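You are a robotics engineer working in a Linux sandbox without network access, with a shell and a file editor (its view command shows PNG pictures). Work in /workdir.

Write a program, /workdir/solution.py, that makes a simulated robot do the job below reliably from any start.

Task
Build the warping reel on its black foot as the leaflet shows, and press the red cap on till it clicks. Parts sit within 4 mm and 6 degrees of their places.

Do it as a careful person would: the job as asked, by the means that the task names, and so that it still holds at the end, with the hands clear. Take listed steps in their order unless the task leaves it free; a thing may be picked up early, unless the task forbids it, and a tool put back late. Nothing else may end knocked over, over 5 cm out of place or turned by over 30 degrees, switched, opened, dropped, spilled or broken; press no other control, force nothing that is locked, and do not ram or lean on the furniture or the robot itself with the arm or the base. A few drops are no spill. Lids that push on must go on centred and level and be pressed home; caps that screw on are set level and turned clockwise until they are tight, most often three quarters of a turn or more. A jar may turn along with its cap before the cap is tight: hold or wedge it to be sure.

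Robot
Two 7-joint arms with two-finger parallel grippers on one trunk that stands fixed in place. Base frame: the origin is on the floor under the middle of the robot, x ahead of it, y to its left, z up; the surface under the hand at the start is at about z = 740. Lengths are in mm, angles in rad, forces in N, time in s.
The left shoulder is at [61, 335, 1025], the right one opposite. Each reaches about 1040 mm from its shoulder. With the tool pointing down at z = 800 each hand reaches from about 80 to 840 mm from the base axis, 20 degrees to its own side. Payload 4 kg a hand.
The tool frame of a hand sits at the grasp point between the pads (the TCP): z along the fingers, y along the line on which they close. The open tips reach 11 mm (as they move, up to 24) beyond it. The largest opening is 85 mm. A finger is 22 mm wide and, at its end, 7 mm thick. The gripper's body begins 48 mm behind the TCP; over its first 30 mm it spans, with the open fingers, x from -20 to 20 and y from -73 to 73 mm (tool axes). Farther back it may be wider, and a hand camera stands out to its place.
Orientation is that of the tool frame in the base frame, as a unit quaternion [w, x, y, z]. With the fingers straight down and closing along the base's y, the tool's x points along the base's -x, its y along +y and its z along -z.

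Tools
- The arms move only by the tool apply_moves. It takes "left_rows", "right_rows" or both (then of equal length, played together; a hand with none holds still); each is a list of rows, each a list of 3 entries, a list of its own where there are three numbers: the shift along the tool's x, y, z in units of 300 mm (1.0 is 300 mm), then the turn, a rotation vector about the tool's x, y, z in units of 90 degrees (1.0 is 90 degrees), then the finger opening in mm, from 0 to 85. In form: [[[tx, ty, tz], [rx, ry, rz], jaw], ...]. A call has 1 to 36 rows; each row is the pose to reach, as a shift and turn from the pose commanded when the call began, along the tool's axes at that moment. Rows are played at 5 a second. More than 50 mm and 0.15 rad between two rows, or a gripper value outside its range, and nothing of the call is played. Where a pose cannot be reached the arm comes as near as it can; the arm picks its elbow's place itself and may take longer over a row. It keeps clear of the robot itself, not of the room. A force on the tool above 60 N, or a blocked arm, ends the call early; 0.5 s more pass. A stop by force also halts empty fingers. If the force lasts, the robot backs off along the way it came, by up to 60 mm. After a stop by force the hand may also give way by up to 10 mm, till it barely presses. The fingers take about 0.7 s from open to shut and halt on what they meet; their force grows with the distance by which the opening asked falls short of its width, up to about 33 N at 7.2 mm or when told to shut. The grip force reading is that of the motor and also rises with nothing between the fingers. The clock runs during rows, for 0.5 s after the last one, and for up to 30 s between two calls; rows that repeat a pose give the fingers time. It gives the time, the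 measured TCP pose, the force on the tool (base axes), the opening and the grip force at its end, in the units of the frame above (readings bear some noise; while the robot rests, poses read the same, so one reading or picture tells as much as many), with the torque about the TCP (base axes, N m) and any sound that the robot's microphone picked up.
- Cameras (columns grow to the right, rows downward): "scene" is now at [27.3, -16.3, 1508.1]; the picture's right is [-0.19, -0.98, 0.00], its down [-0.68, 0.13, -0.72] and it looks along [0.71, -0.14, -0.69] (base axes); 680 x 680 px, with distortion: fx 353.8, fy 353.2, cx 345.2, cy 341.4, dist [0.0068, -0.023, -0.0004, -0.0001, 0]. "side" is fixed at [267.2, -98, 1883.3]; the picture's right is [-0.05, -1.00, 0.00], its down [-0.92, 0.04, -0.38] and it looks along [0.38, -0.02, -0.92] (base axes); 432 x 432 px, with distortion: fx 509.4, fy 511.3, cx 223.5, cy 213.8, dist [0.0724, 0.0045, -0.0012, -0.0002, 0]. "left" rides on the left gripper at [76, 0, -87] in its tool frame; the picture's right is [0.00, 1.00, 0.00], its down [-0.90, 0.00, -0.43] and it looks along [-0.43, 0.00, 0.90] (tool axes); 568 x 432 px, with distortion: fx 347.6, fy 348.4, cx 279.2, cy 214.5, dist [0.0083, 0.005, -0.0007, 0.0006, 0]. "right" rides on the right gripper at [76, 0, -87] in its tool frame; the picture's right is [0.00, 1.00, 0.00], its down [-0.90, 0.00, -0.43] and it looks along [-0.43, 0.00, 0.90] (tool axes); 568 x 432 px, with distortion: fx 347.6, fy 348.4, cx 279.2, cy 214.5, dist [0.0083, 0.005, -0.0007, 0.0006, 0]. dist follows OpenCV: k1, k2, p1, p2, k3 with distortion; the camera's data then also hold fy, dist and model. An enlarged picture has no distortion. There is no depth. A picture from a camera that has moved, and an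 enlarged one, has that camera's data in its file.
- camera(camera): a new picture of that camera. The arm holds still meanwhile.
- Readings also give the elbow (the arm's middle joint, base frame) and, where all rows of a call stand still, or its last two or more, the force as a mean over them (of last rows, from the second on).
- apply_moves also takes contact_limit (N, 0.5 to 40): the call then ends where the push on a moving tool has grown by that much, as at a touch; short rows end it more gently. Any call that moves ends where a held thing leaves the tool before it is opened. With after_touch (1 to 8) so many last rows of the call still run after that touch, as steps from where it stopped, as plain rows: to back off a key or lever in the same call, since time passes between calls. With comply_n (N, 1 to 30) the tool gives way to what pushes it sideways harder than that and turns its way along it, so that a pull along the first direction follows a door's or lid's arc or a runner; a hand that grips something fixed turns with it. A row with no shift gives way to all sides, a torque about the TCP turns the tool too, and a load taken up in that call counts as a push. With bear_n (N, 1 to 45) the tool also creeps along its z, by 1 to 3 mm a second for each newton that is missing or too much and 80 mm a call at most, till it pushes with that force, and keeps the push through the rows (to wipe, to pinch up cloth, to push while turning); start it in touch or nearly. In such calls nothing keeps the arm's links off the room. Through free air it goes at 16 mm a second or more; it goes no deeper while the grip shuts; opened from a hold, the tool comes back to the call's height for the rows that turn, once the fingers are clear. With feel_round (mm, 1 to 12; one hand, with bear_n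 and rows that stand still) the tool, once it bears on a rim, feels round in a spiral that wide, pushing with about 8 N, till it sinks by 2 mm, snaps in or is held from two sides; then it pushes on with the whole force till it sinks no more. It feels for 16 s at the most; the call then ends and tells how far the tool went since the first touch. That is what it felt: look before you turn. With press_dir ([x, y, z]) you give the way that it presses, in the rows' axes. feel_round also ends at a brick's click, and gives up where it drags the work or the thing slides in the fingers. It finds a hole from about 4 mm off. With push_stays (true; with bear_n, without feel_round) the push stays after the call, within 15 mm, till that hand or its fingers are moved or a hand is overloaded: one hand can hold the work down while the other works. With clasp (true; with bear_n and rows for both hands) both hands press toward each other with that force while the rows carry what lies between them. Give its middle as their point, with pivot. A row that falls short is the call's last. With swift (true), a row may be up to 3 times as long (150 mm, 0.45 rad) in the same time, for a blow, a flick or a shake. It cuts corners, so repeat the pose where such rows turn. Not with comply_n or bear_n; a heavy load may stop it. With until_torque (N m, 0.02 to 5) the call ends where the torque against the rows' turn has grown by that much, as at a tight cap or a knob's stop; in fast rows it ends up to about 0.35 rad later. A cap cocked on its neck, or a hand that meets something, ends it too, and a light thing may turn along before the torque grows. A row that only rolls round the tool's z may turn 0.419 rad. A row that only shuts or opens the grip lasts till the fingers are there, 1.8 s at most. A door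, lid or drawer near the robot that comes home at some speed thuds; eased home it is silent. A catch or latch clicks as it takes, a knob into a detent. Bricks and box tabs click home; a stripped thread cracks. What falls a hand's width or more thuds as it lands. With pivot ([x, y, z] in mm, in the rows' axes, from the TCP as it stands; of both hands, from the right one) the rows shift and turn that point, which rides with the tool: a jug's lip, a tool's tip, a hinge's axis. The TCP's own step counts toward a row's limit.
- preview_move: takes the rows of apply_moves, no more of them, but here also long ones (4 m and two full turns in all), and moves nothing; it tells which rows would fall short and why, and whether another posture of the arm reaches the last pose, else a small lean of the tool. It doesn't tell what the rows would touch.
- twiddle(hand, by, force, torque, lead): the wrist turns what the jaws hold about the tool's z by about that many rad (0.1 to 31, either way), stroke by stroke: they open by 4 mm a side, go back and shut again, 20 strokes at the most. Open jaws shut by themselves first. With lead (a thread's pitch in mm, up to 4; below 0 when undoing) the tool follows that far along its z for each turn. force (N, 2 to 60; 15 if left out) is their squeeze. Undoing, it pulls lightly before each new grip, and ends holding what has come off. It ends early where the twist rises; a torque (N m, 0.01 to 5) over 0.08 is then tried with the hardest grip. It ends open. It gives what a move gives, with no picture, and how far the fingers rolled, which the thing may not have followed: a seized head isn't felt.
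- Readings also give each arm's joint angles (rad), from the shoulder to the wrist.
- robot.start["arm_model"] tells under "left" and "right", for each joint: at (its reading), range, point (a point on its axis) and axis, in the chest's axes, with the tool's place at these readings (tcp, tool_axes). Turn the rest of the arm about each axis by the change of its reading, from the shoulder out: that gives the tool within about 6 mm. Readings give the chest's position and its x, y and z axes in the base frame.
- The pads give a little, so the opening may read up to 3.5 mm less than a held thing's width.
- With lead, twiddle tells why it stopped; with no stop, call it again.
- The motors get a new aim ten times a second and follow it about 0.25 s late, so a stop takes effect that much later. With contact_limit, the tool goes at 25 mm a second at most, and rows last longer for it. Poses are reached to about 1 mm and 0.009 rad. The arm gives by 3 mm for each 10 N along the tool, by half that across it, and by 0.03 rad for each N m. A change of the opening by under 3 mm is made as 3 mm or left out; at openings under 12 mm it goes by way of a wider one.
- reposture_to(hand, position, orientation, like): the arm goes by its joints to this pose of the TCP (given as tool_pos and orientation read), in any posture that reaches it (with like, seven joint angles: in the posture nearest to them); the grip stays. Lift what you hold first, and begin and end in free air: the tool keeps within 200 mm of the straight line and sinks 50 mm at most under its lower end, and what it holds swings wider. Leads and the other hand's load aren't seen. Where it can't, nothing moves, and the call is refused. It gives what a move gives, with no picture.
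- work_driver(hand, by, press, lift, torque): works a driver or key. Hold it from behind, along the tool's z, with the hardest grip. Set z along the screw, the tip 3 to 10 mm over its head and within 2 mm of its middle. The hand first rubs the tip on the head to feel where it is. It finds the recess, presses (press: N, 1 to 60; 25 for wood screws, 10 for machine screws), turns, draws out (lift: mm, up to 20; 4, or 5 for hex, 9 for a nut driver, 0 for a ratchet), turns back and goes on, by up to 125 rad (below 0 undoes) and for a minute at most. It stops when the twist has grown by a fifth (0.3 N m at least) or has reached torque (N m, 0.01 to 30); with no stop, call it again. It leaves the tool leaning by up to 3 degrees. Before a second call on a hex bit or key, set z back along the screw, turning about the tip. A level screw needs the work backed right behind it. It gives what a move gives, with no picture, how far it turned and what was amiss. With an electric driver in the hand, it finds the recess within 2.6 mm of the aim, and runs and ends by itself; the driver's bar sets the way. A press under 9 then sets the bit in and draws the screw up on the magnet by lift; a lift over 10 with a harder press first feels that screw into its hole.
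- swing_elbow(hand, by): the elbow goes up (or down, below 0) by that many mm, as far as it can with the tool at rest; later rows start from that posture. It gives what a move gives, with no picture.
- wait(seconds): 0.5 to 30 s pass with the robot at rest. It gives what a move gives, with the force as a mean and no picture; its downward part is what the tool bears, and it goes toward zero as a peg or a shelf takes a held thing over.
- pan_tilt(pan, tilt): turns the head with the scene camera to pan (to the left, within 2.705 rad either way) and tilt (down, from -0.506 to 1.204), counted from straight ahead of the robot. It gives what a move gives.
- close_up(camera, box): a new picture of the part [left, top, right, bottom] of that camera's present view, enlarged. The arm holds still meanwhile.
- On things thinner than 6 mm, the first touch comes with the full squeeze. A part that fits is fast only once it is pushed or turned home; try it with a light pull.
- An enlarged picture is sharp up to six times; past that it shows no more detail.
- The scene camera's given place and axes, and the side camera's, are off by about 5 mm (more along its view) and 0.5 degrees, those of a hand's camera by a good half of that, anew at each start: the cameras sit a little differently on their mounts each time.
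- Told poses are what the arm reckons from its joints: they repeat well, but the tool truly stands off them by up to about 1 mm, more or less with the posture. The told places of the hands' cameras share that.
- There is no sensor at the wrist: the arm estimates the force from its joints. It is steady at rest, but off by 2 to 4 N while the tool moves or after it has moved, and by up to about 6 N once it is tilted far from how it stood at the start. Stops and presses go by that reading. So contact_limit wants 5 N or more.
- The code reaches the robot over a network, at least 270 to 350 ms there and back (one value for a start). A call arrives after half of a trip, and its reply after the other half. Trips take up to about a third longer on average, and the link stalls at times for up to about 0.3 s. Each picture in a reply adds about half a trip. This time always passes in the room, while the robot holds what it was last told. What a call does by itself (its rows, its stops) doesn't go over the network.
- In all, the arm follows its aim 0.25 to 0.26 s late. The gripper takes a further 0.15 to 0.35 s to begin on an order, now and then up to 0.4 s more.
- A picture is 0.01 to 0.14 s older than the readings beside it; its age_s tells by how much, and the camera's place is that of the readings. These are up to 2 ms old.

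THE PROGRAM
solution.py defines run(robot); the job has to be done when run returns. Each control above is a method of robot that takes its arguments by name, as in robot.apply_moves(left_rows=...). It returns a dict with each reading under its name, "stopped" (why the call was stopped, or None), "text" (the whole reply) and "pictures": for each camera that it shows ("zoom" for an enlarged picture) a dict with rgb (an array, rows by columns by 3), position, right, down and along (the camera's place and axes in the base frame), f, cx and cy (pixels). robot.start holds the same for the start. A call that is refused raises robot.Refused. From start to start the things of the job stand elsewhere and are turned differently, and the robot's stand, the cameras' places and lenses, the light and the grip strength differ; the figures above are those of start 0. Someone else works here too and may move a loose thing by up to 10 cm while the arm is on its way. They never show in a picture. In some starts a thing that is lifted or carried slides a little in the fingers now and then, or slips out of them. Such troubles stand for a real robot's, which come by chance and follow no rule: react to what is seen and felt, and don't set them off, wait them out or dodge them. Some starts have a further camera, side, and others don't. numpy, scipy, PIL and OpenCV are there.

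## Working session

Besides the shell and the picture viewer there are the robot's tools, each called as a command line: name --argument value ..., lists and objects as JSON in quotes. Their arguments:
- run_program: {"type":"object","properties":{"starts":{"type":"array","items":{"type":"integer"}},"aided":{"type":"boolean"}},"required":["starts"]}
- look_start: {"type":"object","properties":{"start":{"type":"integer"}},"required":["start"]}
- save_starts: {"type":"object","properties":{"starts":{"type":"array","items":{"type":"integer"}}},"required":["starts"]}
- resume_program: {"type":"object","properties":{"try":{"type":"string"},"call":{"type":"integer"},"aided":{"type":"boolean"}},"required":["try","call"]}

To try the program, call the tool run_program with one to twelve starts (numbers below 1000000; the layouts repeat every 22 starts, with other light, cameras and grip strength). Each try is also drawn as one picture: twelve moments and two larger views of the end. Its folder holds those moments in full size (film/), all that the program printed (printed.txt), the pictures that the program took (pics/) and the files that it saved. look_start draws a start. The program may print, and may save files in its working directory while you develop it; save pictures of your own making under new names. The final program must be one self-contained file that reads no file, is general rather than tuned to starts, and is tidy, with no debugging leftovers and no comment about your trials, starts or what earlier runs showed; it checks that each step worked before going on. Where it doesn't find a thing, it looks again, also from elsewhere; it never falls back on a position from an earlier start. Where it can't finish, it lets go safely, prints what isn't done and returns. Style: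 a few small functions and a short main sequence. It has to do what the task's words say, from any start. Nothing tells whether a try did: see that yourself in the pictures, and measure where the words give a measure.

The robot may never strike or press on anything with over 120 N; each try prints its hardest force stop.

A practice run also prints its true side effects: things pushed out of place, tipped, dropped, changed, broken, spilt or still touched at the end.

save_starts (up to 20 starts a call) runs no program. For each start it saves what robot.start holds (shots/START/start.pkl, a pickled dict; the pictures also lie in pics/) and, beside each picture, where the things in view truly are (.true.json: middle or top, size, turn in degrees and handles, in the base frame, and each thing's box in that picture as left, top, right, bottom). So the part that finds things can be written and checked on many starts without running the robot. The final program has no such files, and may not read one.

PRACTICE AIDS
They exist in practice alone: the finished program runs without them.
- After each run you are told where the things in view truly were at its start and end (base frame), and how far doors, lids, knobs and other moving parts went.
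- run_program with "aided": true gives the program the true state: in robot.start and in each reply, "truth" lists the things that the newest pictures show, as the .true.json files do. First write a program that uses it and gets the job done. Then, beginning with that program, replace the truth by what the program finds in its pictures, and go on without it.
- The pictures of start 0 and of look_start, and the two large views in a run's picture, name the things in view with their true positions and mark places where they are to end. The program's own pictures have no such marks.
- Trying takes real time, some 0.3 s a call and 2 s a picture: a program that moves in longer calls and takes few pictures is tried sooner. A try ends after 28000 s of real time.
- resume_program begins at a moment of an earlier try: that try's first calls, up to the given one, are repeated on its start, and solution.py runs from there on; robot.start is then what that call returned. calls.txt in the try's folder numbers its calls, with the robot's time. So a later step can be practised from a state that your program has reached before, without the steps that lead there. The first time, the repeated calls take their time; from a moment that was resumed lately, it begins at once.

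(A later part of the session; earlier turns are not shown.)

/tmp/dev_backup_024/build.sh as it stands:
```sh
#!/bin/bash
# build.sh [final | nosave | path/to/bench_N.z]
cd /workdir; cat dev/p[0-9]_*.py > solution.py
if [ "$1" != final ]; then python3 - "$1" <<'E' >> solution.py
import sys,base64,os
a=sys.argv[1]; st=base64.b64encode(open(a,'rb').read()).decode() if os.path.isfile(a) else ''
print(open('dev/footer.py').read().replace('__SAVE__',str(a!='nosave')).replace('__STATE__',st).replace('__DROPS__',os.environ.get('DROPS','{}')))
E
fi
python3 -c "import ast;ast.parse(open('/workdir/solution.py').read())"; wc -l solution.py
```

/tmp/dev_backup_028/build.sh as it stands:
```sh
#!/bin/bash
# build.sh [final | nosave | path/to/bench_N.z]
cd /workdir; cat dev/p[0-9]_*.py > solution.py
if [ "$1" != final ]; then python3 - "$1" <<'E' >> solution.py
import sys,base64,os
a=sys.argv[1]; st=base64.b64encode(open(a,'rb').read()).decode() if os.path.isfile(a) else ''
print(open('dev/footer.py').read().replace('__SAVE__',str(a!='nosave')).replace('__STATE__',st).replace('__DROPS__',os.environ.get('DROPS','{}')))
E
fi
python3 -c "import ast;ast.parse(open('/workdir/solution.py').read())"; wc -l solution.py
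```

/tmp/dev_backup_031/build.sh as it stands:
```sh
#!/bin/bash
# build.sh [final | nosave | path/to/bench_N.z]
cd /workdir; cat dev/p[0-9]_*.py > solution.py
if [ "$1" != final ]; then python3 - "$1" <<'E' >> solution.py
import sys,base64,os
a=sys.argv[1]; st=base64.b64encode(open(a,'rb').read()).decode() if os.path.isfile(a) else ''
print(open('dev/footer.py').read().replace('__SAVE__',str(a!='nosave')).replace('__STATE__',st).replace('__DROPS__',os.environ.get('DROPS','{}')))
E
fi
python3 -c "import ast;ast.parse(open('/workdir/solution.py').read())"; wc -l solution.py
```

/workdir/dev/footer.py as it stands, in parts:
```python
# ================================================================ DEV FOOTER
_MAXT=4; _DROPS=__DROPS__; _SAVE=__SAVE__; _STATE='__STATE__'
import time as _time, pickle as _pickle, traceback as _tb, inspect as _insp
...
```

```bash
cd /workdir; grep "^\[" runs/038_start244/printed.txt | grep -v "upright?\|scan 1\|follow_foot\|CPU" | cut -c1-170 | head -40
```

```text
[800s #332]    fit inspect rack [700.0, -404.9, 740.0] yaw -11.7 lean [-0.0, 0.0] False 0.0
[800s #332] scan 2 cap sure
[800s #332]       cap [574.5, -228.1, 749.8] yaw -179.9 lean [0.3, -0.3] DOWN True 0.92
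[800s #332] TROUBLE there is no cap that can be taken
[836s #334]       cap [577.2, -229.7, 751.0] yaw 0.0 lean [0.0, 0.0] False 0.71
[836s #334]       rack [700.0, -407.7, 740.0] yaw -11.5 lean [-0.0, 0.0] False 0.84
[852s #336]    travel right [0.04, 0.04, 0.09] 18 0.34 now 0.72 [-1.213, 1.246, -1.03, 2.147, 0.056, 0.253, 1.689]
[854s #339]    fit inspect rack [700.0, -407.7, 740.0] yaw -11.5 lean [-0.0, 0.0] False 0.0
[854s #339] scan 2 cap sure
[854s #339]       cap [574.4, -227.9, 750.0] yaw -179.7 lean [0.1, 0.3] DOWN True 0.92
[854s #339] TAKE cap [574.4, -227.9, 750.0] yaw -179.7 lean [0.1, 0.3] DOWN at [568.6, -239.8, 768.4] head -116 tilt 35
[876s #342]    fit take cap [574.3, -229.0, 750.3] yaw -179.7 lean [-0.1, 0.1] DOWN True 0.91
[890s #350] took right 21.6 at [568.4, -240.3, 814.2] head -116 tilt 35 [-0.272, 0.735, -0.161, 1.888, -1.002, 0.572, -0.984]
[908s #352]    travel right [1.32, 0.77, 0.75] 3 1.32 now 0.78 [0.024, 1.285, -0.948, 1.731, 0.396, -0.056, 0.984]
[908s #353] held cap [467.9, 202.3, 777.4] yaw -0.0 lean [-0.1, 89.7] moved [-1.4  1.9  0.9] [0.  0.  0.1] 0.69
[918s #357]    let go [ 0.  -0.3 -2.8]
[918s #357] TAKE cap [470.2, 200.5, 751.0] yaw -0.0 lean [0.0, 90.0] at [470.2, 213.7, 767.5] head 90 tilt 35
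[929s #359]    travel right [0.34, 0.75] 2 0.75 now 1.67 [-0.759, 0.105, -0.168, 1.84, 0.0, 0.946, 0.075]
[935s #361]    fit take cap [470.2, 200.5, 751.0] yaw -0.0 lean [0.0, 90.0] False 0.08
[935s #361] TROUBLE the cap is not where it was
[935s #361] took left 35.2 at [470.6, 214.2, 809.2] head 90 tilt 35 [-0.276, 0.724, -0.175, 1.962, -0.789, 0.726, -0.766]
[941s #362]    travel left [1.35, 1.45] 2 1.45 now 1.69 [-0.553, 0.087, 0.066, 1.857, -0.035, 0.939, 0.106]
[941s #363]       cap [471.9, 198.0, 751.0] yaw 0.0 lean [0.0, 0.0] False 0.87
[941s #363]       rack [700.0, -407.7, 740.0] yaw -11.5 lean [-0.0, 0.0] False 0.84
[951s #367]    fit inspect rack [700.9, -405.1, 740.0] yaw -11.8 lean [-0.0, 0.0] True 0.81
[951s #367] scan 2 cap sure
[951s #367]       cap [471.9, 198.0, 751.0] yaw 0.0 lean [0.0, 0.0] False 0.0
[966s #373]    fit inspect rack [700.9, -405.1, 740.0] yaw -11.8 lean [-0.0, 0.0] False 0.0
[966s #373] scan 2 cap sure
[966s #373]       cap [477.5, 199.0, 750.7] yaw -145.0 lean [0.3, 89.7] DOWN True 0.75
[966s #373] TAKE cap [477.5, 199.0, 750.7] yaw -145.0 lean [0.3, 89.7] DOWN at [477.5, 208.4, 767.3] head 90 tilt 20
[977s #375]    fit take cap [477.7, 198.9, 750.5] yaw -151.7 lean [1.4, 88.6] DOWN True 0.7
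[987s #380] took left 21.6 at [478.2, 208.7, 812.5] head 89 tilt 20 [-0.302, 0.695, -0.49, 1.916, -0.084, 0.569, -1.562]
[998s #382]    travel left [1.28, 0.93] 2 1.28 now 1.15 [1.185, 0.805, 0.824, 1.983, 0.497, -0.906, -0.805]
[998s #384] held cap [609.0, -136.2, 965.5] yaw -44.8 lean [-0.1, 0.2] moved [-0.2  0.   0.2] [-0.1 -0.2 -0. ] 0.7
[998s #384]    fit measure_seat x [650.1, -178.8, 740.0] yaw 0.0 lean [0.0, -0.0] True 0.66
[998s #384] seat [ 650.1 -178.8  941. ] at [597.1, -124.0, 975.1] head -45 tilt 70 [1.185, 0.805, 0.824, 1.983, 0.497, -0.906, -0.805]
[1004s #386] over: off [-0.2 -0.1 17.9]
[1006s #387] lowered: True off [-0.2 -0.1  1.3] [-2.8, 1.3, 6.5]
[1006s #388]    SOUND 'heard' snap ['heard: snap']
```

View /workdir/runs/038_start244/film.png

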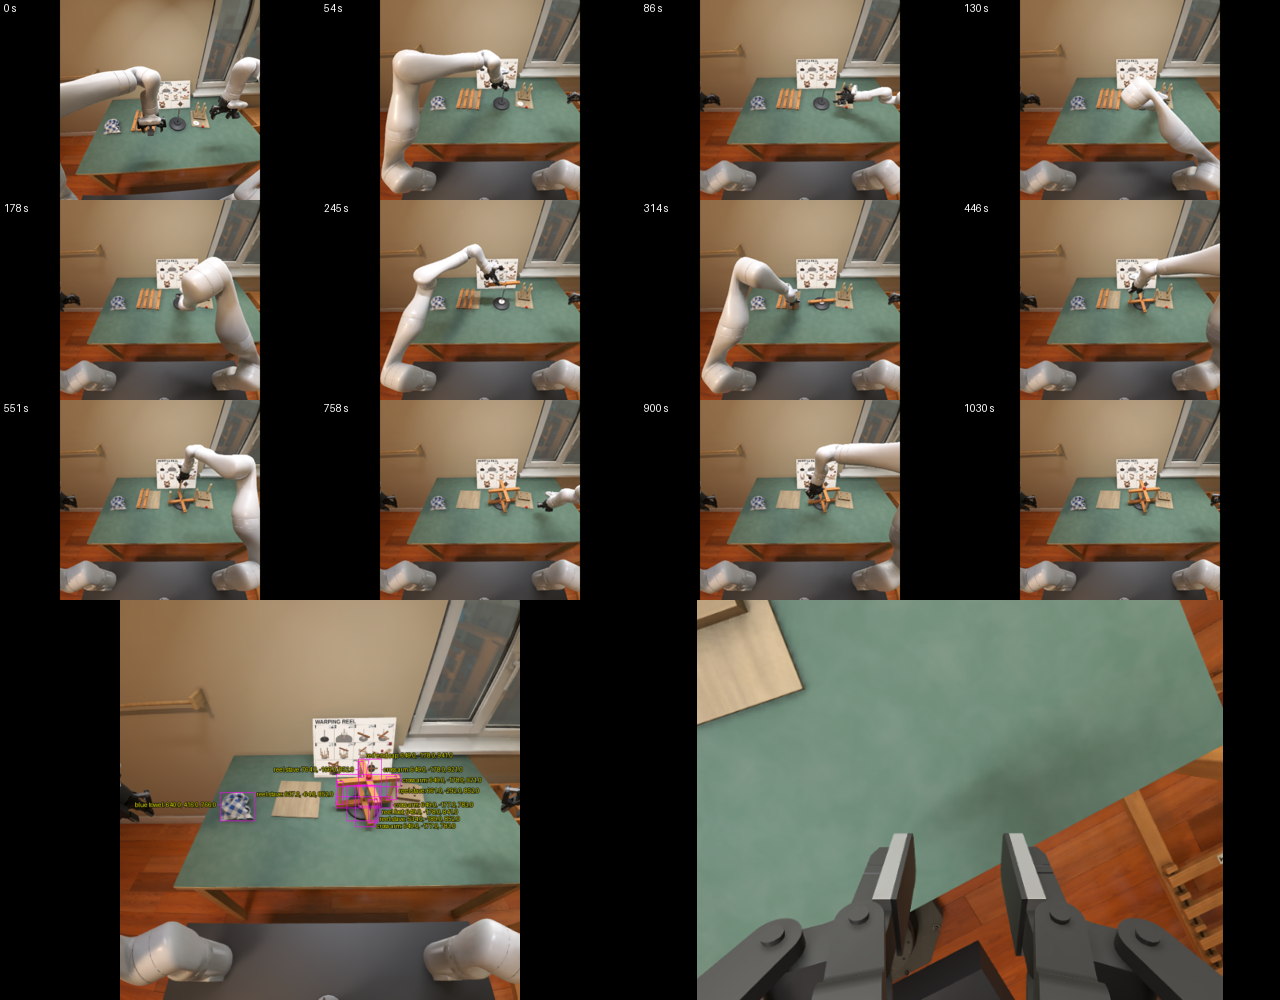

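```bash
cd /workdir; awk 'length>120 {print FILENAME": "FNR}' dev/p[0-9]_*.py; cat >> dev/footer.py <<'E'
_log0=_log
E
sed -i '$ d' dev/footer.py; sed -i 's/^_MAXT=4;/_MAXT=7;/' dev/footer.py; dev/build.sh nosave; cp -r dev /tmp/dev_backup_039
```

```text
2128 solution.py
```

run_program --starts '[264,265,266,267,268,269,270,271,272,273]'

```text
start 264: the program ran to its end; ended at 684 s after 286 calls; force stops 0; side effects: none; picture: runs/039_start264/film.png
truly, at the start (base frame, mm): reel foot middle [694.0, -137.0, 841.0], turned -45.0 degrees; cross arm middle [712.0, 102.0, 755.0], turned 1.0 degrees; cross arm middle [711.0, 158.0, 755.0], turned 1.0 degrees; cross arm middle [710.0, 214.0, 755.0], turned 1.0 degrees; cross arm middle [709.0, 270.0, 755.0], turned 1.0 degrees; reel stave middle [710.0, -330.0, 824.0], turned -90.0 degrees; reel stave middle [710.0, -390.0, 824.0], turned -90.0 degrees; reel stave middle [768.0, -330.0, 824.0], turned -90.0 degrees; reel stave middle [768.0, -390.0, 824.0], turned -90.0 degrees; white bearing ring middle [624.0, -357.0, 750.0], turned 104.0 degrees; red end cap middle [585.0, -419.0, 752.0], turned -33.0 degrees; arm board middle [710.0, 186.0, 743.0], turned -89.0 degrees; stave rack middle [700.0, -360.0, 752.0], turned -90.0 degrees; blue towel middle [640.0, 467.0, 766.0], its own corners [[584.0, 380.0, 749.0], [617.0, 435.0, 741.0], [675.0, 550.0, 741.0], [580.0, 430.0, 754.0]], 16% lying open
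truly, at the end (base frame, mm): reel foot middle [694.0, -137.0, 841.0], turned -45.0 degrees; cross arm middle [695.0, -137.0, 783.0], turned -79.0 degrees; cross arm middle [695.0, -137.0, 783.0], turned 11.0 degrees; cross arm middle [695.0, -137.0, 921.0], turned -79.0 degrees; cross arm middle [695.0, -137.0, 921.0], turned 11.0 degrees; reel stave middle [716.0, -250.0, 852.0], turned -73.0 degrees; reel stave middle [808.0, -116.0, 852.0], turned -61.0 degrees; reel stave middle [673.0, -24.0, 852.0], turned -60.0 degrees; reel stave middle [582.0, -158.0, 852.0], turned -74.0 degrees; white bearing ring middle [695.0, -137.0, 770.0], turned 90.0 degrees; red end cap middle [694.0, -137.0, 941.0], turned -14.0 degrees; blue towel middle [640.0, 467.0, 766.0], its own corners [[584.0, 380.0, 749.0], [617.0, 435.0, 741.0], [675.0, 550.0, 741.0], [580.0, 430.0, 754.0]], 16% lying open
53]    PRESS {'contact_limit': 16} [ 640.3 -147.5  953.9] [ 640.7 -147.4  953.7] [0.4, -1.5, 1.2] None
[610s #254]    PRESS {'contact_limit': 16} [ 640.3 -147.5  945.6] [ 640.5 -147.   945.2] [-1.0, -2.4, -0.7] None
[611s #255] lowered: True off [ 0.8  0.1 -0.6] [0.7, -1.9, -0.9]
[614s #258]    seated? cross arm [694.0, -137.9, 921.3] yaw 10.7 lean [0.4, -0.2] DOWN 0.84 1.0
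[627s #262]    fit follow_foot foot [694.0, -136.0, 740.0] yaw 0.0 lean [-0.0, -0.0] True 0.69
[627s #262]    upright? True 1 [ 717. -250.] 0.76 lean [-0.7  0.6] 0.77 glint [1.12]
[627s #262]    upright? True 1 [671. -22.] 0.82 lean [-1.9  0. ] 0.81 glint [1.1]
[627s #262]    upright? True 1 [ 807. -114.] 0.85 lean [ 0.9 -0.4] 0.85 glint [1.14]
[627s #262]    upright? True 1 [ 581. -158.] 0.83 lean [-2.3  0.6] 0.82 glint [1.08]
[635s #266]    fit inspect rack [700.8, -359.0, 740.0] yaw 0.1 lean [-0.0, -0.0] True 0.88
[635s #266] scan 2 cap sure
[635s #266]       cap [584.5, -417.9, 752.6] yaw 180.0 lean [-18.4, -0.7] True 0.7
[635s #266]    CPU scan 2.9
[635s #266] TAKE cap [584.5, -417.9, 752.6] yaw 180.0 lean [-18.4, -0.7] at [572.6, -418.4, 768.3] head 2 tilt 38
[641s #268]    fit take cap [584.5, -417.8, 753.0] yaw 178.9 lean [-18.8, -0.1] True 0.71
[651s #273] took right 21.5 at [572.5, -418.4, 813.8] head 1 tilt 39 [-0.597, 0.707, -0.429, 2.234, -0.117, -0.403, 0.499]
[659s #274]    travel right [1.28, 1.34] 2 1.34 now 1.54 [0.461, 0.585, 0.29, 1.33, -0.229, 0.902, 0.168]
[659s #276] held cap [671.3, -141.7, 965.2] yaw -165.0 lean [-0.8, -0.1] moved [-0.7  0.3 -0.2] [ 0.1 -0.7 -0. ] 0.74
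[659s #276]    fit follow_foot foot [693.9, -136.2, 740.0] yaw -0.0 lean [0.0, -0.0] True 0.77
[659s #276]    fit measure_seat x [693.9, -136.0, 740.0] yaw 0.0 lean [0.0, 0.0] True 0.84
[659s #276] seat [ 693.9 -136.   941. ] at [666.5, -143.7, 983.6] head 17 tilt 20 [0.461, 0.585, 0.29, 1.33, -0.229, 0.902, 0.168]
[665s #279] over: off [ 0.1  0.1 17.7]
[665s #280]    stopped: stopped in row 10 (right hand): the force on the tool changed by as much as was asked; the commanded pose now 
[668s #280]    held at [ 693.5 -135.8  942.9] [1.1, -0.5, 3.2]
[668s #280] lowered: True off [-0.4  0.2  1.9] [1.1, -0.5, 3.2]
[668s #281]    SOUND 'heard' snap ['heard: snap']
[670s #281]    PRESS {'bear_n': 14} [ 689.  -137.7  961.4] [ 688.8 -138.1  960. ] [-3.5, -2.9, 12.2] None
[672s #282]    PRESS {'bear_n': 2} [ 688.8 -138.1  960. ] [ 689.  -138.1  960. ] [1.1, -3.0, 1.8] None
[683s #286] END wall 1022 cpu 55

start 265: the program ran to its end; ended at 724 s after 295 calls; force stops 0; side effects: none; picture: runs/039_start265/film.png
truly, at the start (base frame, mm): reel foot middle [621.0, -50.0, 841.0], turned -62.0 degrees; cross arm middle [605.0, 145.0, 755.0], turned 5.0 degrees; cross arm middle [600.0, 200.0, 755.0], turned 5.0 degrees; cross arm middle [595.0, 256.0, 755.0], turned 5.0 degrees; cross arm middle [590.0, 312.0, 755.0], turned 5.0 degrees; reel stave middle [632.0, -290.0, 824.0], turned -94.0 degrees; reel stave middle [628.0, -350.0, 824.0], turned -94.0 degrees; reel stave middle [690.0, -294.0, 824.0], turned -94.0 degrees; reel stave middle [686.0, -354.0, 824.0], turned -94.0 degrees; white bearing ring middle [514.0, -403.0, 748.0], turned -29.0 degrees; red end cap middle [567.0, -339.0, 755.0], turned 73.0 degrees; arm board middle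 [597.0, 228.0, 743.0], turned -85.0 degrees; warping reel leaflet middle [857.0, -104.0, 873.0], turned -91.0 degrees; blue towel middle [540.0, 516.0, 766.0], its own corners [[484.0, 430.0, 749.0], [517.0, 485.0, 741.0], [575.0, 600.0, 741.0], [480.0, 480.0, 754.0]], 16% lying open
truly, at the end (base frame, mm): reel foot middle [621.0, -50.0, 841.0], turned -62.0 degrees; cross arm middle [621.0, -50.0, 783.0], turned -65.0 degrees; cross arm middle [621.0, -49.0, 783.0], turned 25.0 degrees; cross arm middle [621.0, -50.0, 921.0], turned -65.0 degrees; cross arm middle [621.0, -50.0, 921.0], turned 25.0 degrees; reel stave middle [669.0, -154.0, 852.0], turned -83.0 degrees; reel stave middle [725.0, 0.0, 852.0], turned -59.0 degrees; reel stave middle [573.0, 54.0, 852.0], turned -38.0 degrees; reel stave middle [517.0, -98.0, 852.0], turned -59.0 degrees; white bearing ring middle [622.0, -50.0, 770.0], turned -30.0 degrees; red end cap middle [621.0, -50.0, 941.0], turned 103.0 degrees; blue towel middle [540.0, 516.0, 766.0], its own corners [[484.0, 430.0, 749.0], [517.0, 485.0, 741.0], [575.0, 600.0, 741.0], [480.0, 480.0, 754.0]], 16% lying open; stave rack middle [620.0, -320.0, 752.0], turned -94.0 degrees
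easure_seat x [620.9, -50.1, 740.0] yaw -0.0 lean [0.0, -0.0] True 0.7
[624s #256] seat [620.9 -50.1 921. ] at [560.8, -45.2, 983.7] head 24 tilt 20 [1.059, 0.749, 0.56, 1.086, -0.068, 1.222, -1.065]
[634s #262] over: off [-0.4 -0.  37.7]
[644s #264]    PRESS {'contact_limit': 16} [573.3 -72.4 953.7] [573.3 -71.7 953.9] [0.7, -2.0, 1.1] None
[652s #265]    PRESS {'contact_limit': 16} [573.3 -72.4 945.6] [574.1 -72.2 946. ] [-0.6, -0.1, 1.8] None
[654s #266] lowered: True off [ 0.1  0.3 -0.1] [0.8, 0.0, 3.6]
[657s #269]    seated? cross arm [620.3, -50.5, 922.1] yaw 24.9 lean [1.2, 0.6] DOWN 0.83 1.0
[668s #272]    fit follow_foot foot [620.9, -51.1, 740.0] yaw 0.0 lean [0.0, 0.0] True 0.62
[668s #272]    upright? True 1 [ 669. -156.] 0.77 lean [-12.7   3. ] 0.46 glint [1.1]
[668s #272]    upright? True 1 [573.  55.] 0.8 lean [-1.9 -0.3] 0.8 glint [1.05]
[668s #272]    upright? True 1 [725.  -4.] 0.72 lean [-1.4 -0.2] 0.72 glint [1.09]
[668s #272]    upright? True 1 [516. -98.] 0.82 lean [-2.   0.8] 0.82 glint [1.1]
[676s #276]    fit inspect rack [618.7, -320.6, 740.0] yaw -3.9 lean [-0.0, 0.0] True 0.88
[676s #276] scan 2 cap sure
[676s #276]       cap [565.1, -340.4, 755.5] yaw -179.9 lean [0.0, -0.0] True 0.75
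[676s #276]    CPU scan 3.5
[676s #276] TAKE cap [565.1, -340.4, 755.5] yaw -179.9 lean [0.0, -0.0] at [558.7, -340.8, 774.2] head 4 tilt 20
[682s #278]    fit take cap [565.1, -340.1, 755.7] yaw -179.9 lean [-0.2, -0.1] True 0.73
[692s #283] took right 22.1 at [558.6, -340.0, 819.6] head 4 tilt 20 [0.093, 0.576, 0.194, 2.023, -0.637, 0.248, 0.719]
[700s #284]    travel right [1.44, 1.43] 2 1.44 now 1.55 [0.614, 0.506, 0.297, 1.47, -0.283, 0.857, 0.363]
[700s #286] held cap [601.4, -63.2, 964.5] yaw -150.1 lean [-0.5, 0.0] moved [-0.2 -0.7  0.3] [-0.2 -0.5  0. ] 0.66
[700s #286]    fit follow_foot foot [620.2, -50.9, 740.0] yaw -0.0 lean [0.0, -0.0] True 0.82
[700s #286]    fit measure_seat x [619.9, -51.2, 740.0] yaw 0.0 lean [0.0, -0.0] True 0.89
[700s #286] seat [619.9 -51.2 941. ] at [596.3, -66.1, 982.5] head 34 tilt 20 [0.614, 0.506, 0.297, 1.47, -0.283, 0.857, 0.363]
[705s #288] over: off [-0.1 -0.2 17.8]
[708s #289] lowered: True off [0.4 0.1 2. ] [-2.3, 0.2, 7.0]
[708s #290]    SOUND 'heard' snap ['heard: snap']
[710s #290]    PRESS {'bear_n': 14} [614.8 -54.1 957.6] [614.6 -54.4 960. ] [-4.5, -1.3, 12.5] None
[712s #291]    PRESS {'bear_n': 2} [614.6 -54.4 960. ] [614.7 -54.4 960.1] [-0.4, 0.7, 0.7] None
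[724s #295] END wall 1071 cpu 63

start 266: the program ran to its end; ended at 764 s after 325 calls; force stops 0; side effects: none; picture: runs/039_start266/film.png
truly, at the start (base frame, mm): reel foot middle [649.0, -177.0, 841.0], turned -119.0 degrees; cross arm middle [701.0, 39.0, 755.0], turned 174.0 degrees; cross arm middle [711.0, 110.0, 755.0], turned -4.0 degrees; cross arm middle [715.0, 166.0, 755.0], turned -4.0 degrees; cross arm middle [718.0, 222.0, 755.0], turned -4.0 degrees; reel stave middle [714.0, -377.0, 824.0], turned -102.0 degrees; reel stave middle [702.0, -436.0, 824.0], turned -102.0 degrees; reel stave middle [771.0, -389.0, 824.0], turned -102.0 degrees; reel stave middle [759.0, -448.0, 824.0], turned -102.0 degrees; white bearing ring middle [638.0, -353.0, 750.0], turned -102.0 degrees; red end cap middle [596.0, -402.0, 755.0], turned -25.0 degrees; arm board middle [713.0, 138.0, 743.0], turned -94.0 degrees; stave rack middle [698.0, -405.0, 752.0], turned -102.0 degrees
truly, at the end (base frame, mm): reel foot middle [649.0, -177.0, 841.0], turned -119.0 degrees; cross arm middle [650.0, -178.0, 783.0], turned 95.0 degrees; cross arm middle [650.0, -177.0, 783.0], turned 5.0 degrees; cross arm middle [650.0, -178.0, 921.0], turned -85.0 degrees; cross arm middle [649.0, -178.0, 921.0], turned 5.0 degrees; reel stave middle [660.0, -292.0, 852.0], turned -113.0 degrees; reel stave middle [764.0, -167.0, 852.0], turned -96.0 degrees; reel stave middle [640.0, -63.0, 852.0], turned -97.0 degrees; reel stave middle [535.0, -187.0, 852.0], turned -87.0 degrees; white bearing ring middle [650.0, -177.0, 770.0], turned -102.0 degrees; red end cap middle [649.0, -177.0, 941.0], turned 6.0 degrees; blue towel middle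 [640.0, 417.0, 766.0], its own corners [[584.0, 330.0, 749.0], [617.0, 385.0, 741.0], [675.0, 500.0, 741.0], [580.0, 380.0, 754.0]], 16% lying open
.7
[657s #282] seat [ 648.3 -177.9  921. ] at [591.4, -150.7, 983.0] head 5 tilt 35 [1.262, 0.881, 0.756, 1.031, -0.099, 0.979, -0.888]
[667s #288] over: off [ 0.2  0.  38.3]
[678s #290]    PRESS {'contact_limit': 16} [ 595.  -182.   952.7] [ 595.1 -182.5  953.2] [1.3, -3.2, -1.0] None
[685s #291]    PRESS {'contact_limit': 16} [ 595.  -182.   944.1] [ 594.6 -182.3  944.2] [1.6, -1.4, -2.1] None
[687s #292] lowered: True off [ 0.2 -0.2 -0.3] [2.1, -1.7, 1.1]
[691s #295]    seated? cross arm [648.3, -178.2, 921.3] yaw 5.1 lean [0.2, 0.0] DOWN 0.87 1.0
[704s #298]    fit follow_foot foot [648.6, -175.9, 740.0] yaw 0.0 lean [0.0, 0.0] True 0.7
[704s #298]    upright? True 1 [ 658. -291.] 0.78 lean [-10.6   5.5] 0.49 glint [1.02]
[704s #298]    upright? True 1 [640. -60.] 0.78 lean [-7.5  0.9] 0.43 glint [1.14]
[704s #298]    upright? True 1 [ 764. -165.] 0.83 lean [ 4.4 -1. ] 0.83 glint [1.0]
[704s #298]    upright? True 1 [ 534. -187.] 0.84 lean [-3.9  1.6] 0.8 glint [1.02]
[712s #302]    fit inspect rack [699.1, -403.7, 740.0] yaw -12.1 lean [-0.0, -0.0] True 0.86
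[712s #302] scan 2 cap sure
[712s #302]       cap [596.1, -400.2, 755.8] yaw -0.0 lean [-0.2, 0.4] True 0.6
[712s #302]    CPU scan 3.1
[712s #302] TAKE cap [596.1, -400.2, 755.8] yaw -0.0 lean [-0.2, 0.4] at [589.8, -398.9, 774.4] head -11 tilt 20
[718s #304]    fit take cap [595.5, -400.2, 755.7] yaw -0.0 lean [-0.2, 0.3] True 0.71
[728s #309] took right 21.7 at [589.8, -399.1, 819.8] head -10 tilt 20 [0.152, 0.642, 0.387, 1.915, -0.681, 0.328, 0.562]
[735s #310]    travel right [1.31, 1.36] 2 1.36 now 1.5 [0.508, 0.473, 0.422, 1.541, -0.339, 0.836, 0.374]
[735s #312] held cap [627.5, -181.1, 965.1] yaw 30.2 lean [0.5, 1.1] moved [-0.2  1.7 -0.3] [-1.   0.7  0. ] 0.69
[735s #312]    fit follow_foot foot [648.4, -175.9, 740.0] yaw -0.0 lean [0.0, -0.0] True 0.76
[735s #312]    fit measure_seat x [648.8, -175.8, 740.0] yaw 0.0 lean [-0.0, 0.0] True 0.84
[735s #312] seat [ 648.8 -175.8  941. ] at [621.9, -184.9, 984.0] head 20 tilt 20 [0.508, 0.473, 0.422, 1.541, -0.339, 0.836, 0.374]
[745s #318] over: off [ 0.1 -0.5 18.8]
[748s #319] lowered: True off [0.3 0.  1.7] [-2.5, 1.4, 5.7]
[748s #320]    SOUND 'heard' snap ['heard: snap']
[750s #320]    PRESS {'bear_n': 14} [ 643.1 -180.   958.3] [ 642.6 -180.   960.3] [-5.5, 1.2, 13.5] [-0.5, -0.6, -80.1]
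[753s #321]    PRESS {'bear_n': 2} [ 642.6 -180.   960.3] [ 642.8 -179.8  960.3] [-0.7, 2.4, 2.4] [-0.5, -0.6, -80.1]
[764s #325] END wall 1118 cpu 66

start 267: the program ran to its end; ended at 674 s after 280 calls; force stops 0; side effects: none; picture: runs/039_start267/film.png
truly, at the start (base frame, mm): reel foot middle [695.0, -2.0, 841.0], turned -66.0 degrees; cross arm middle [711.0, 151.0, 755.0], turned -4.0 degrees; cross arm middle [715.0, 206.0, 755.0], turned -4.0 degrees; cross arm middle [719.0, 262.0, 755.0], turned -4.0 degrees; cross arm middle [723.0, 318.0, 755.0], turned -4.0 degrees; reel stave middle [710.0, -280.0, 824.0], turned -90.0 degrees; reel stave middle [710.0, -340.0, 824.0], turned -90.0 degrees; reel stave middle [768.0, -280.0, 824.0], turned -90.0 degrees; reel stave middle [768.0, -340.0, 824.0], turned -90.0 degrees; white bearing ring middle [645.0, -241.0, 750.0], turned -104.0 degrees; red end cap middle [631.0, -397.0, 754.0], turned 151.0 degrees; arm board middle [717.0, 234.0, 743.0], turned -94.0 degrees; stave rack middle [700.0, -310.0, 752.0], turned -90.0 degrees
truly, at the end (base frame, mm): reel foot middle [695.0, -2.0, 841.0], turned -66.0 degrees; cross arm middle [695.0, -2.0, 783.0], turned -74.0 degrees; cross arm middle [695.0, -2.0, 783.0], turned 15.0 degrees; cross arm middle [695.0, -2.0, 921.0], turned -74.0 degrees; cross arm middle [695.0, -2.0, 921.0], turned 16.0 degrees; reel stave middle [727.0, -112.0, 852.0], turned -83.0 degrees; reel stave middle [806.0, 28.0, 852.0], turned -86.0 degrees; reel stave middle [663.0, 109.0, 852.0], turned -62.0 degrees; reel stave middle [584.0, -32.0, 852.0], turned -73.0 degrees; white bearing ring middle [695.0, -2.0, 770.0], turned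 -118.0 degrees; red end cap middle [695.0, -2.0, 941.0], turned -87.0 degrees; blue towel middle [640.0, 517.0, 766.0], its own corners [[584.0, 430.0, 749.0], [617.0, 485.0, 741.0], [675.0, 600.0, 741.0], [580.0, 480.0, 754.0]], 16% lying open
sure_seat x [694.7, -1.4, 740.0] yaw -0.0 lean [-0.0, 0.0] True 0.75
[562s #237] seat [694.7  -1.4 921. ] at [651.1, -44.6, 982.7] head 14 tilt 35 [0.908, 0.773, 0.26, 1.101, 0.401, 0.977, -1.175]
[570s #242] over: off [ 0.1  0.1 38.2]
[580s #244]    PRESS {'contact_limit': 16} [642.9 -16.7 954.2] [643.2 -16.5 954.1] [0.0, -0.2, -0.6] None
[588s #245]    PRESS {'contact_limit': 16} [642.9 -16.7 945.5] [643.  -17.1 946.1] [0.2, -2.6, 1.0] None
[590s #246] lowered: True off [ 0.1  0.1 -0.4] [0.7, -2.3, 3.6]
[593s #249]    seated? cross arm [694.3, -1.5, 921.6] yaw 15.6 lean [0.4, 0.1] DOWN 0.87 1.0
[602s #252]    fit follow_foot foot [695.3, -1.3, 740.0] yaw -0.0 lean [0.0, 0.0] True 0.66
[602s #252]    upright? True 1 [ 728. -112.] 0.81 lean [-0.7  0.7] 0.8 glint [1.19]
[602s #252]    upright? True 1 [662. 109.] 0.8 lean [-1.4  0.2] 0.79 glint [1.16]
[602s #252]    upright? True 1 [808.  28.] 0.82 lean [-10.7   0.1] 0.78 glint [1.06]
[602s #252]    upright? True 1 [584. -30.] 0.83 lean [-5.   0.9] 0.76 glint [1.17]
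[610s #256]    fit inspect rack [700.5, -309.1, 740.0] yaw -0.0 lean [-0.0, 0.0] True 0.79
[610s #256] scan 2 cap sure
[610s #256]       cap [631.3, -396.2, 753.6] yaw -89.1 lean [-8.9, -43.2] True 0.76
[610s #256]    CPU scan 3.2
[610s #256] TAKE cap [631.3, -396.2, 753.6] yaw -89.1 lean [-8.9, -43.2] at [629.4, -404.6, 771.3] head -103 tilt 25
[622s #258]    fit take cap [632.8, -396.5, 754.7] yaw -91.3 lean [-10.7, -42.7] True 0.63
[632s #263] took right 21.5 at [630.6, -404.8, 817.8] head -105 tilt 24 [0.024, 0.974, 0.738, 1.374, -1.059, 1.312, -0.86]
[645s #265]    travel right [0.96, 0.96] 2 0.96 now 1.25 [0.801, 0.763, 0.639, 1.091, -0.469, 1.063, 0.124]
[645s #267] held cap [676.4, -7.6, 964.1] yaw 29.7 lean [-0.5, 1.1] moved [1.  1.  0.6] [-0.7 -0.8 -0. ] 0.7
[645s #267]    fit follow_foot foot [694.6, -1.7, 740.0] yaw -0.0 lean [-0.0, -0.0] True 0.76
[645s #267]    fit measure_seat x [694.5, -1.5, 740.0] yaw 0.0 lean [0.0, 0.0] True 0.83
[645s #267] seat [694.5  -1.5 941. ] at [669.3, -10.7, 983.0] head 20 tilt 20 [0.801, 0.763, 0.639, 1.091, -0.469, 1.063, 0.124]
[654s #273] over: off [-0.2  0.4 18.1]
[657s #274] lowered: True off [0.4 0.2 2. ] [-0.4, 0.1, 4.7]
[657s #275]    SOUND 'heard' snap ['heard: snap']
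[659s #275]    PRESS {'bear_n': 14} [687.6  -4.8 958.5] [687.5  -4.8 960.6] [-2.9, -1.8, 12.8] None
[661s #276]    PRESS {'bear_n': 2} [687.5  -4.8 960.6] [687.5  -4.7 960.6] [0.8, 0.1, 3.0] None
[674s #280] END wall 1024 cpu 58

start 268: the program ran to its end; ended at 701 s after 285 calls; force stops 0; side effects: none; picture: runs/039_start268/film.png
truly, at the start (base frame, mm): reel foot middle [668.0, 32.0, 841.0], turned -169.0 degrees; cross arm middle [708.0, 211.0, 755.0], turned 4.0 degrees; cross arm middle [704.0, 267.0, 755.0], turned 4.0 degrees; cross arm middle [700.0, 323.0, 755.0], turned 4.0 degrees; cross arm middle [696.0, 379.0, 755.0], turned 4.0 degrees; reel stave middle [733.0, -242.0, 824.0], turned -101.0 degrees; reel stave middle [722.0, -301.0, 824.0], turned -101.0 degrees; reel stave middle [790.0, -253.0, 824.0], turned -101.0 degrees; reel stave middle [779.0, -312.0, 824.0], turned -101.0 degrees; white bearing ring middle [620.0, -218.0, 750.0], turned 111.0 degrees; red end cap middle [594.0, -327.0, 753.0], turned -116.0 degrees; arm board middle [702.0, 295.0, 743.0], turned -86.0 degrees; stave rack middle [718.0, -270.0, 752.0], turned -101.0 degrees
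truly, at the end (base frame, mm): reel foot middle [668.0, 32.0, 841.0], turned -169.0 degrees; cross arm middle [668.0, 32.0, 783.0], turned -69.0 degrees; cross arm middle [668.0, 32.0, 783.0], turned 21.0 degrees; cross arm middle [668.0, 32.0, 921.0], turned -69.0 degrees; cross arm middle [668.0, 32.0, 921.0], turned 21.0 degrees; reel stave middle [710.0, -75.0, 852.0], turned -82.0 degrees; reel stave middle [775.0, 72.0, 852.0], turned -73.0 degrees; reel stave middle [626.0, 139.0, 852.0], turned -77.0 degrees; reel stave middle [560.0, -8.0, 852.0], turned -101.0 degrees; white bearing ring middle [669.0, 32.0, 770.0], turned 157.0 degrees; red end cap middle [668.0, 32.0, 941.0], turned -87.0 degrees; blue towel middle [640.0, 567.0, 766.0], its own corners [[584.0, 480.0, 749.0], [617.0, 535.0, 741.0], [675.0, 650.0, 741.0], [580.0, 530.0, 754.0]], 16% lying open
sure_seat x [666.2, 30.4, 740.0] yaw 0.0 lean [-0.0, -0.0] True 0.8
[593s #243] seat [666.2  30.4 921. ] at [609.0, 42.6, 984.6] head 20 tilt 35 [1.333, 0.81, 1.138, 1.45, -0.347, 0.841, -0.7]
[598s #245] over: off [-0.2 -0.2 38. ]
[608s #247]    PRESS {'contact_limit': 16} [616.   12.6 953.6] [616.7  12.8 953.8] [-2.9, -0.9, -1.6] None
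[616s #248]    PRESS {'contact_limit': 16} [616.   12.6 945.1] [616.9  12.7 945.1] [-1.7, -2.4, -1.0] None
[618s #249] lowered: True off [-0.   0.  -1.1] [-1.9, -1.8, 0.7]
[621s #252]    seated? cross arm [666.1, 30.7, 920.6] yaw 20.4 lean [0.2, 0.1] DOWN 0.89 1.0
[632s #255]    fit follow_foot foot [667.6, 32.3, 740.0] yaw 0.0 lean [-0.0, 0.0] True 0.71
[632s #255]    upright? True 1 [710. -75.] 0.79 lean [-0.1  0.1] 0.79 glint [1.17]
[632s #255]    upright? True 1 [625. 139.] 0.77 lean [-3.7 -1. ] 0.7 glint [1.13]
[632s #255]    upright? True 1 [776.  73.] 0.75 lean [-4.2 -0.6] 0.48 glint [1.12]
[632s #255]    upright? True 1 [559.  -9.] 0.86 lean [-1.4  0.2] 0.86 glint [1.05]
[640s #259]    fit inspect rack [717.5, -269.5, 740.0] yaw -10.9 lean [0.0, -0.0] True 0.77
[640s #259] scan 2 cap sure
[640s #259]       cap [591.8, -325.0, 754.7] yaw -179.7 lean [-29.0, 2.5] True 0.59
[640s #259]    CPU scan 2.9
[640s #259] TAKE cap [591.8, -325.0, 754.7] yaw -179.7 lean [-29.0, 2.5] at [577.2, -323.7, 767.9] head -5 tilt 49
[646s #261]    fit take cap [592.6, -325.2, 753.9] yaw -179.8 lean [-29.0, 2.6] True 0.71
[658s #267] took right 21.8 at [578.0, -324.2, 812.0] head -5 tilt 49 [-0.066, 0.78, -0.209, 2.388, -0.29, -0.904, 0.18]
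[668s #269]    travel right [0.68, 0.69] 2 0.69 now 1.17 [0.911, 0.759, 0.754, 1.138, -0.583, 1.079, 0.237]
[668s #271] held cap [643.8, 23.2, 969.2] yaw -149.8 lean [-1.2, -0.5] moved [-2.8  0.8  2.9] [ 0.4 -1.3  0.1] 0.66
[668s #271]    fit follow_foot foot [666.7, 32.3, 740.0] yaw -0.0 lean [-0.0, -0.0] True 0.8
[668s #271]    fit measure_seat x [666.6, 32.7, 740.0] yaw 0.0 lean [0.0, -0.0] True 0.88
[668s #271] seat [666.6  32.7 941. ] at [640.8, 19.7, 985.2] head 25 tilt 20 [0.911, 0.759, 0.754, 1.138, -0.583, 1.079, 0.237]
[678s #277] over: off [-0.3 -0.6 18.3]
[681s #278] lowered: True off [0.4 0.4 1.9] [0.8, -1.1, 4.8]
[681s #279]    SOUND 'heard' snap ['heard: snap']
[684s #279]    PRESS {'bear_n': 14} [663.9  29.1 955.6] [664.2  29.3 957.8] [-2.4, -2.5, 12.9] None
[686s #280]    PRESS {'bear_n': 2} [664.2  29.3 957.8] [664.2  29.5 957.8] [0.6, -0.7, 1.8] None
[701s #285] END wall 1068 cpu 54

start 269: the program ran to its end; ended at 726 s after 295 calls; force stops 0; side effects: none; picture: runs/039_start269/film.png
truly, at the start (base frame, mm): reel foot middle [671.0, -93.0, 841.0], turned -18.0 degrees; cross arm middle [660.0, 56.0, 755.0], turned 0.0 degrees; cross arm middle [660.0, 112.0, 755.0], turned 0.0 degrees; cross arm middle [660.0, 168.0, 755.0], turned 0.0 degrees; cross arm middle [660.0, 224.0, 755.0], turned 0.0 degrees; reel stave middle [660.0, -380.0, 824.0], turned -90.0 degrees; reel stave middle [660.0, -440.0, 824.0], turned -90.0 degrees; reel stave middle [718.0, -380.0, 824.0], turned -90.0 degrees; reel stave middle [718.0, -440.0, 824.0], turned -90.0 degrees; white bearing ring middle [541.0, -351.0, 749.0], turned -60.0 degrees; red end cap middle [768.0, -447.0, 749.0], turned 110.0 degrees; blue towel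 middle [590.0, 416.0, 766.0], its own corners [[534.0, 330.0, 749.0], [567.0, 385.0, 741.0], [625.0, 500.0, 741.0], [530.0, 380.0, 754.0]], 16% lying open; stave rack middle [650.0, -410.0, 752.0], turned -90.0 degrees
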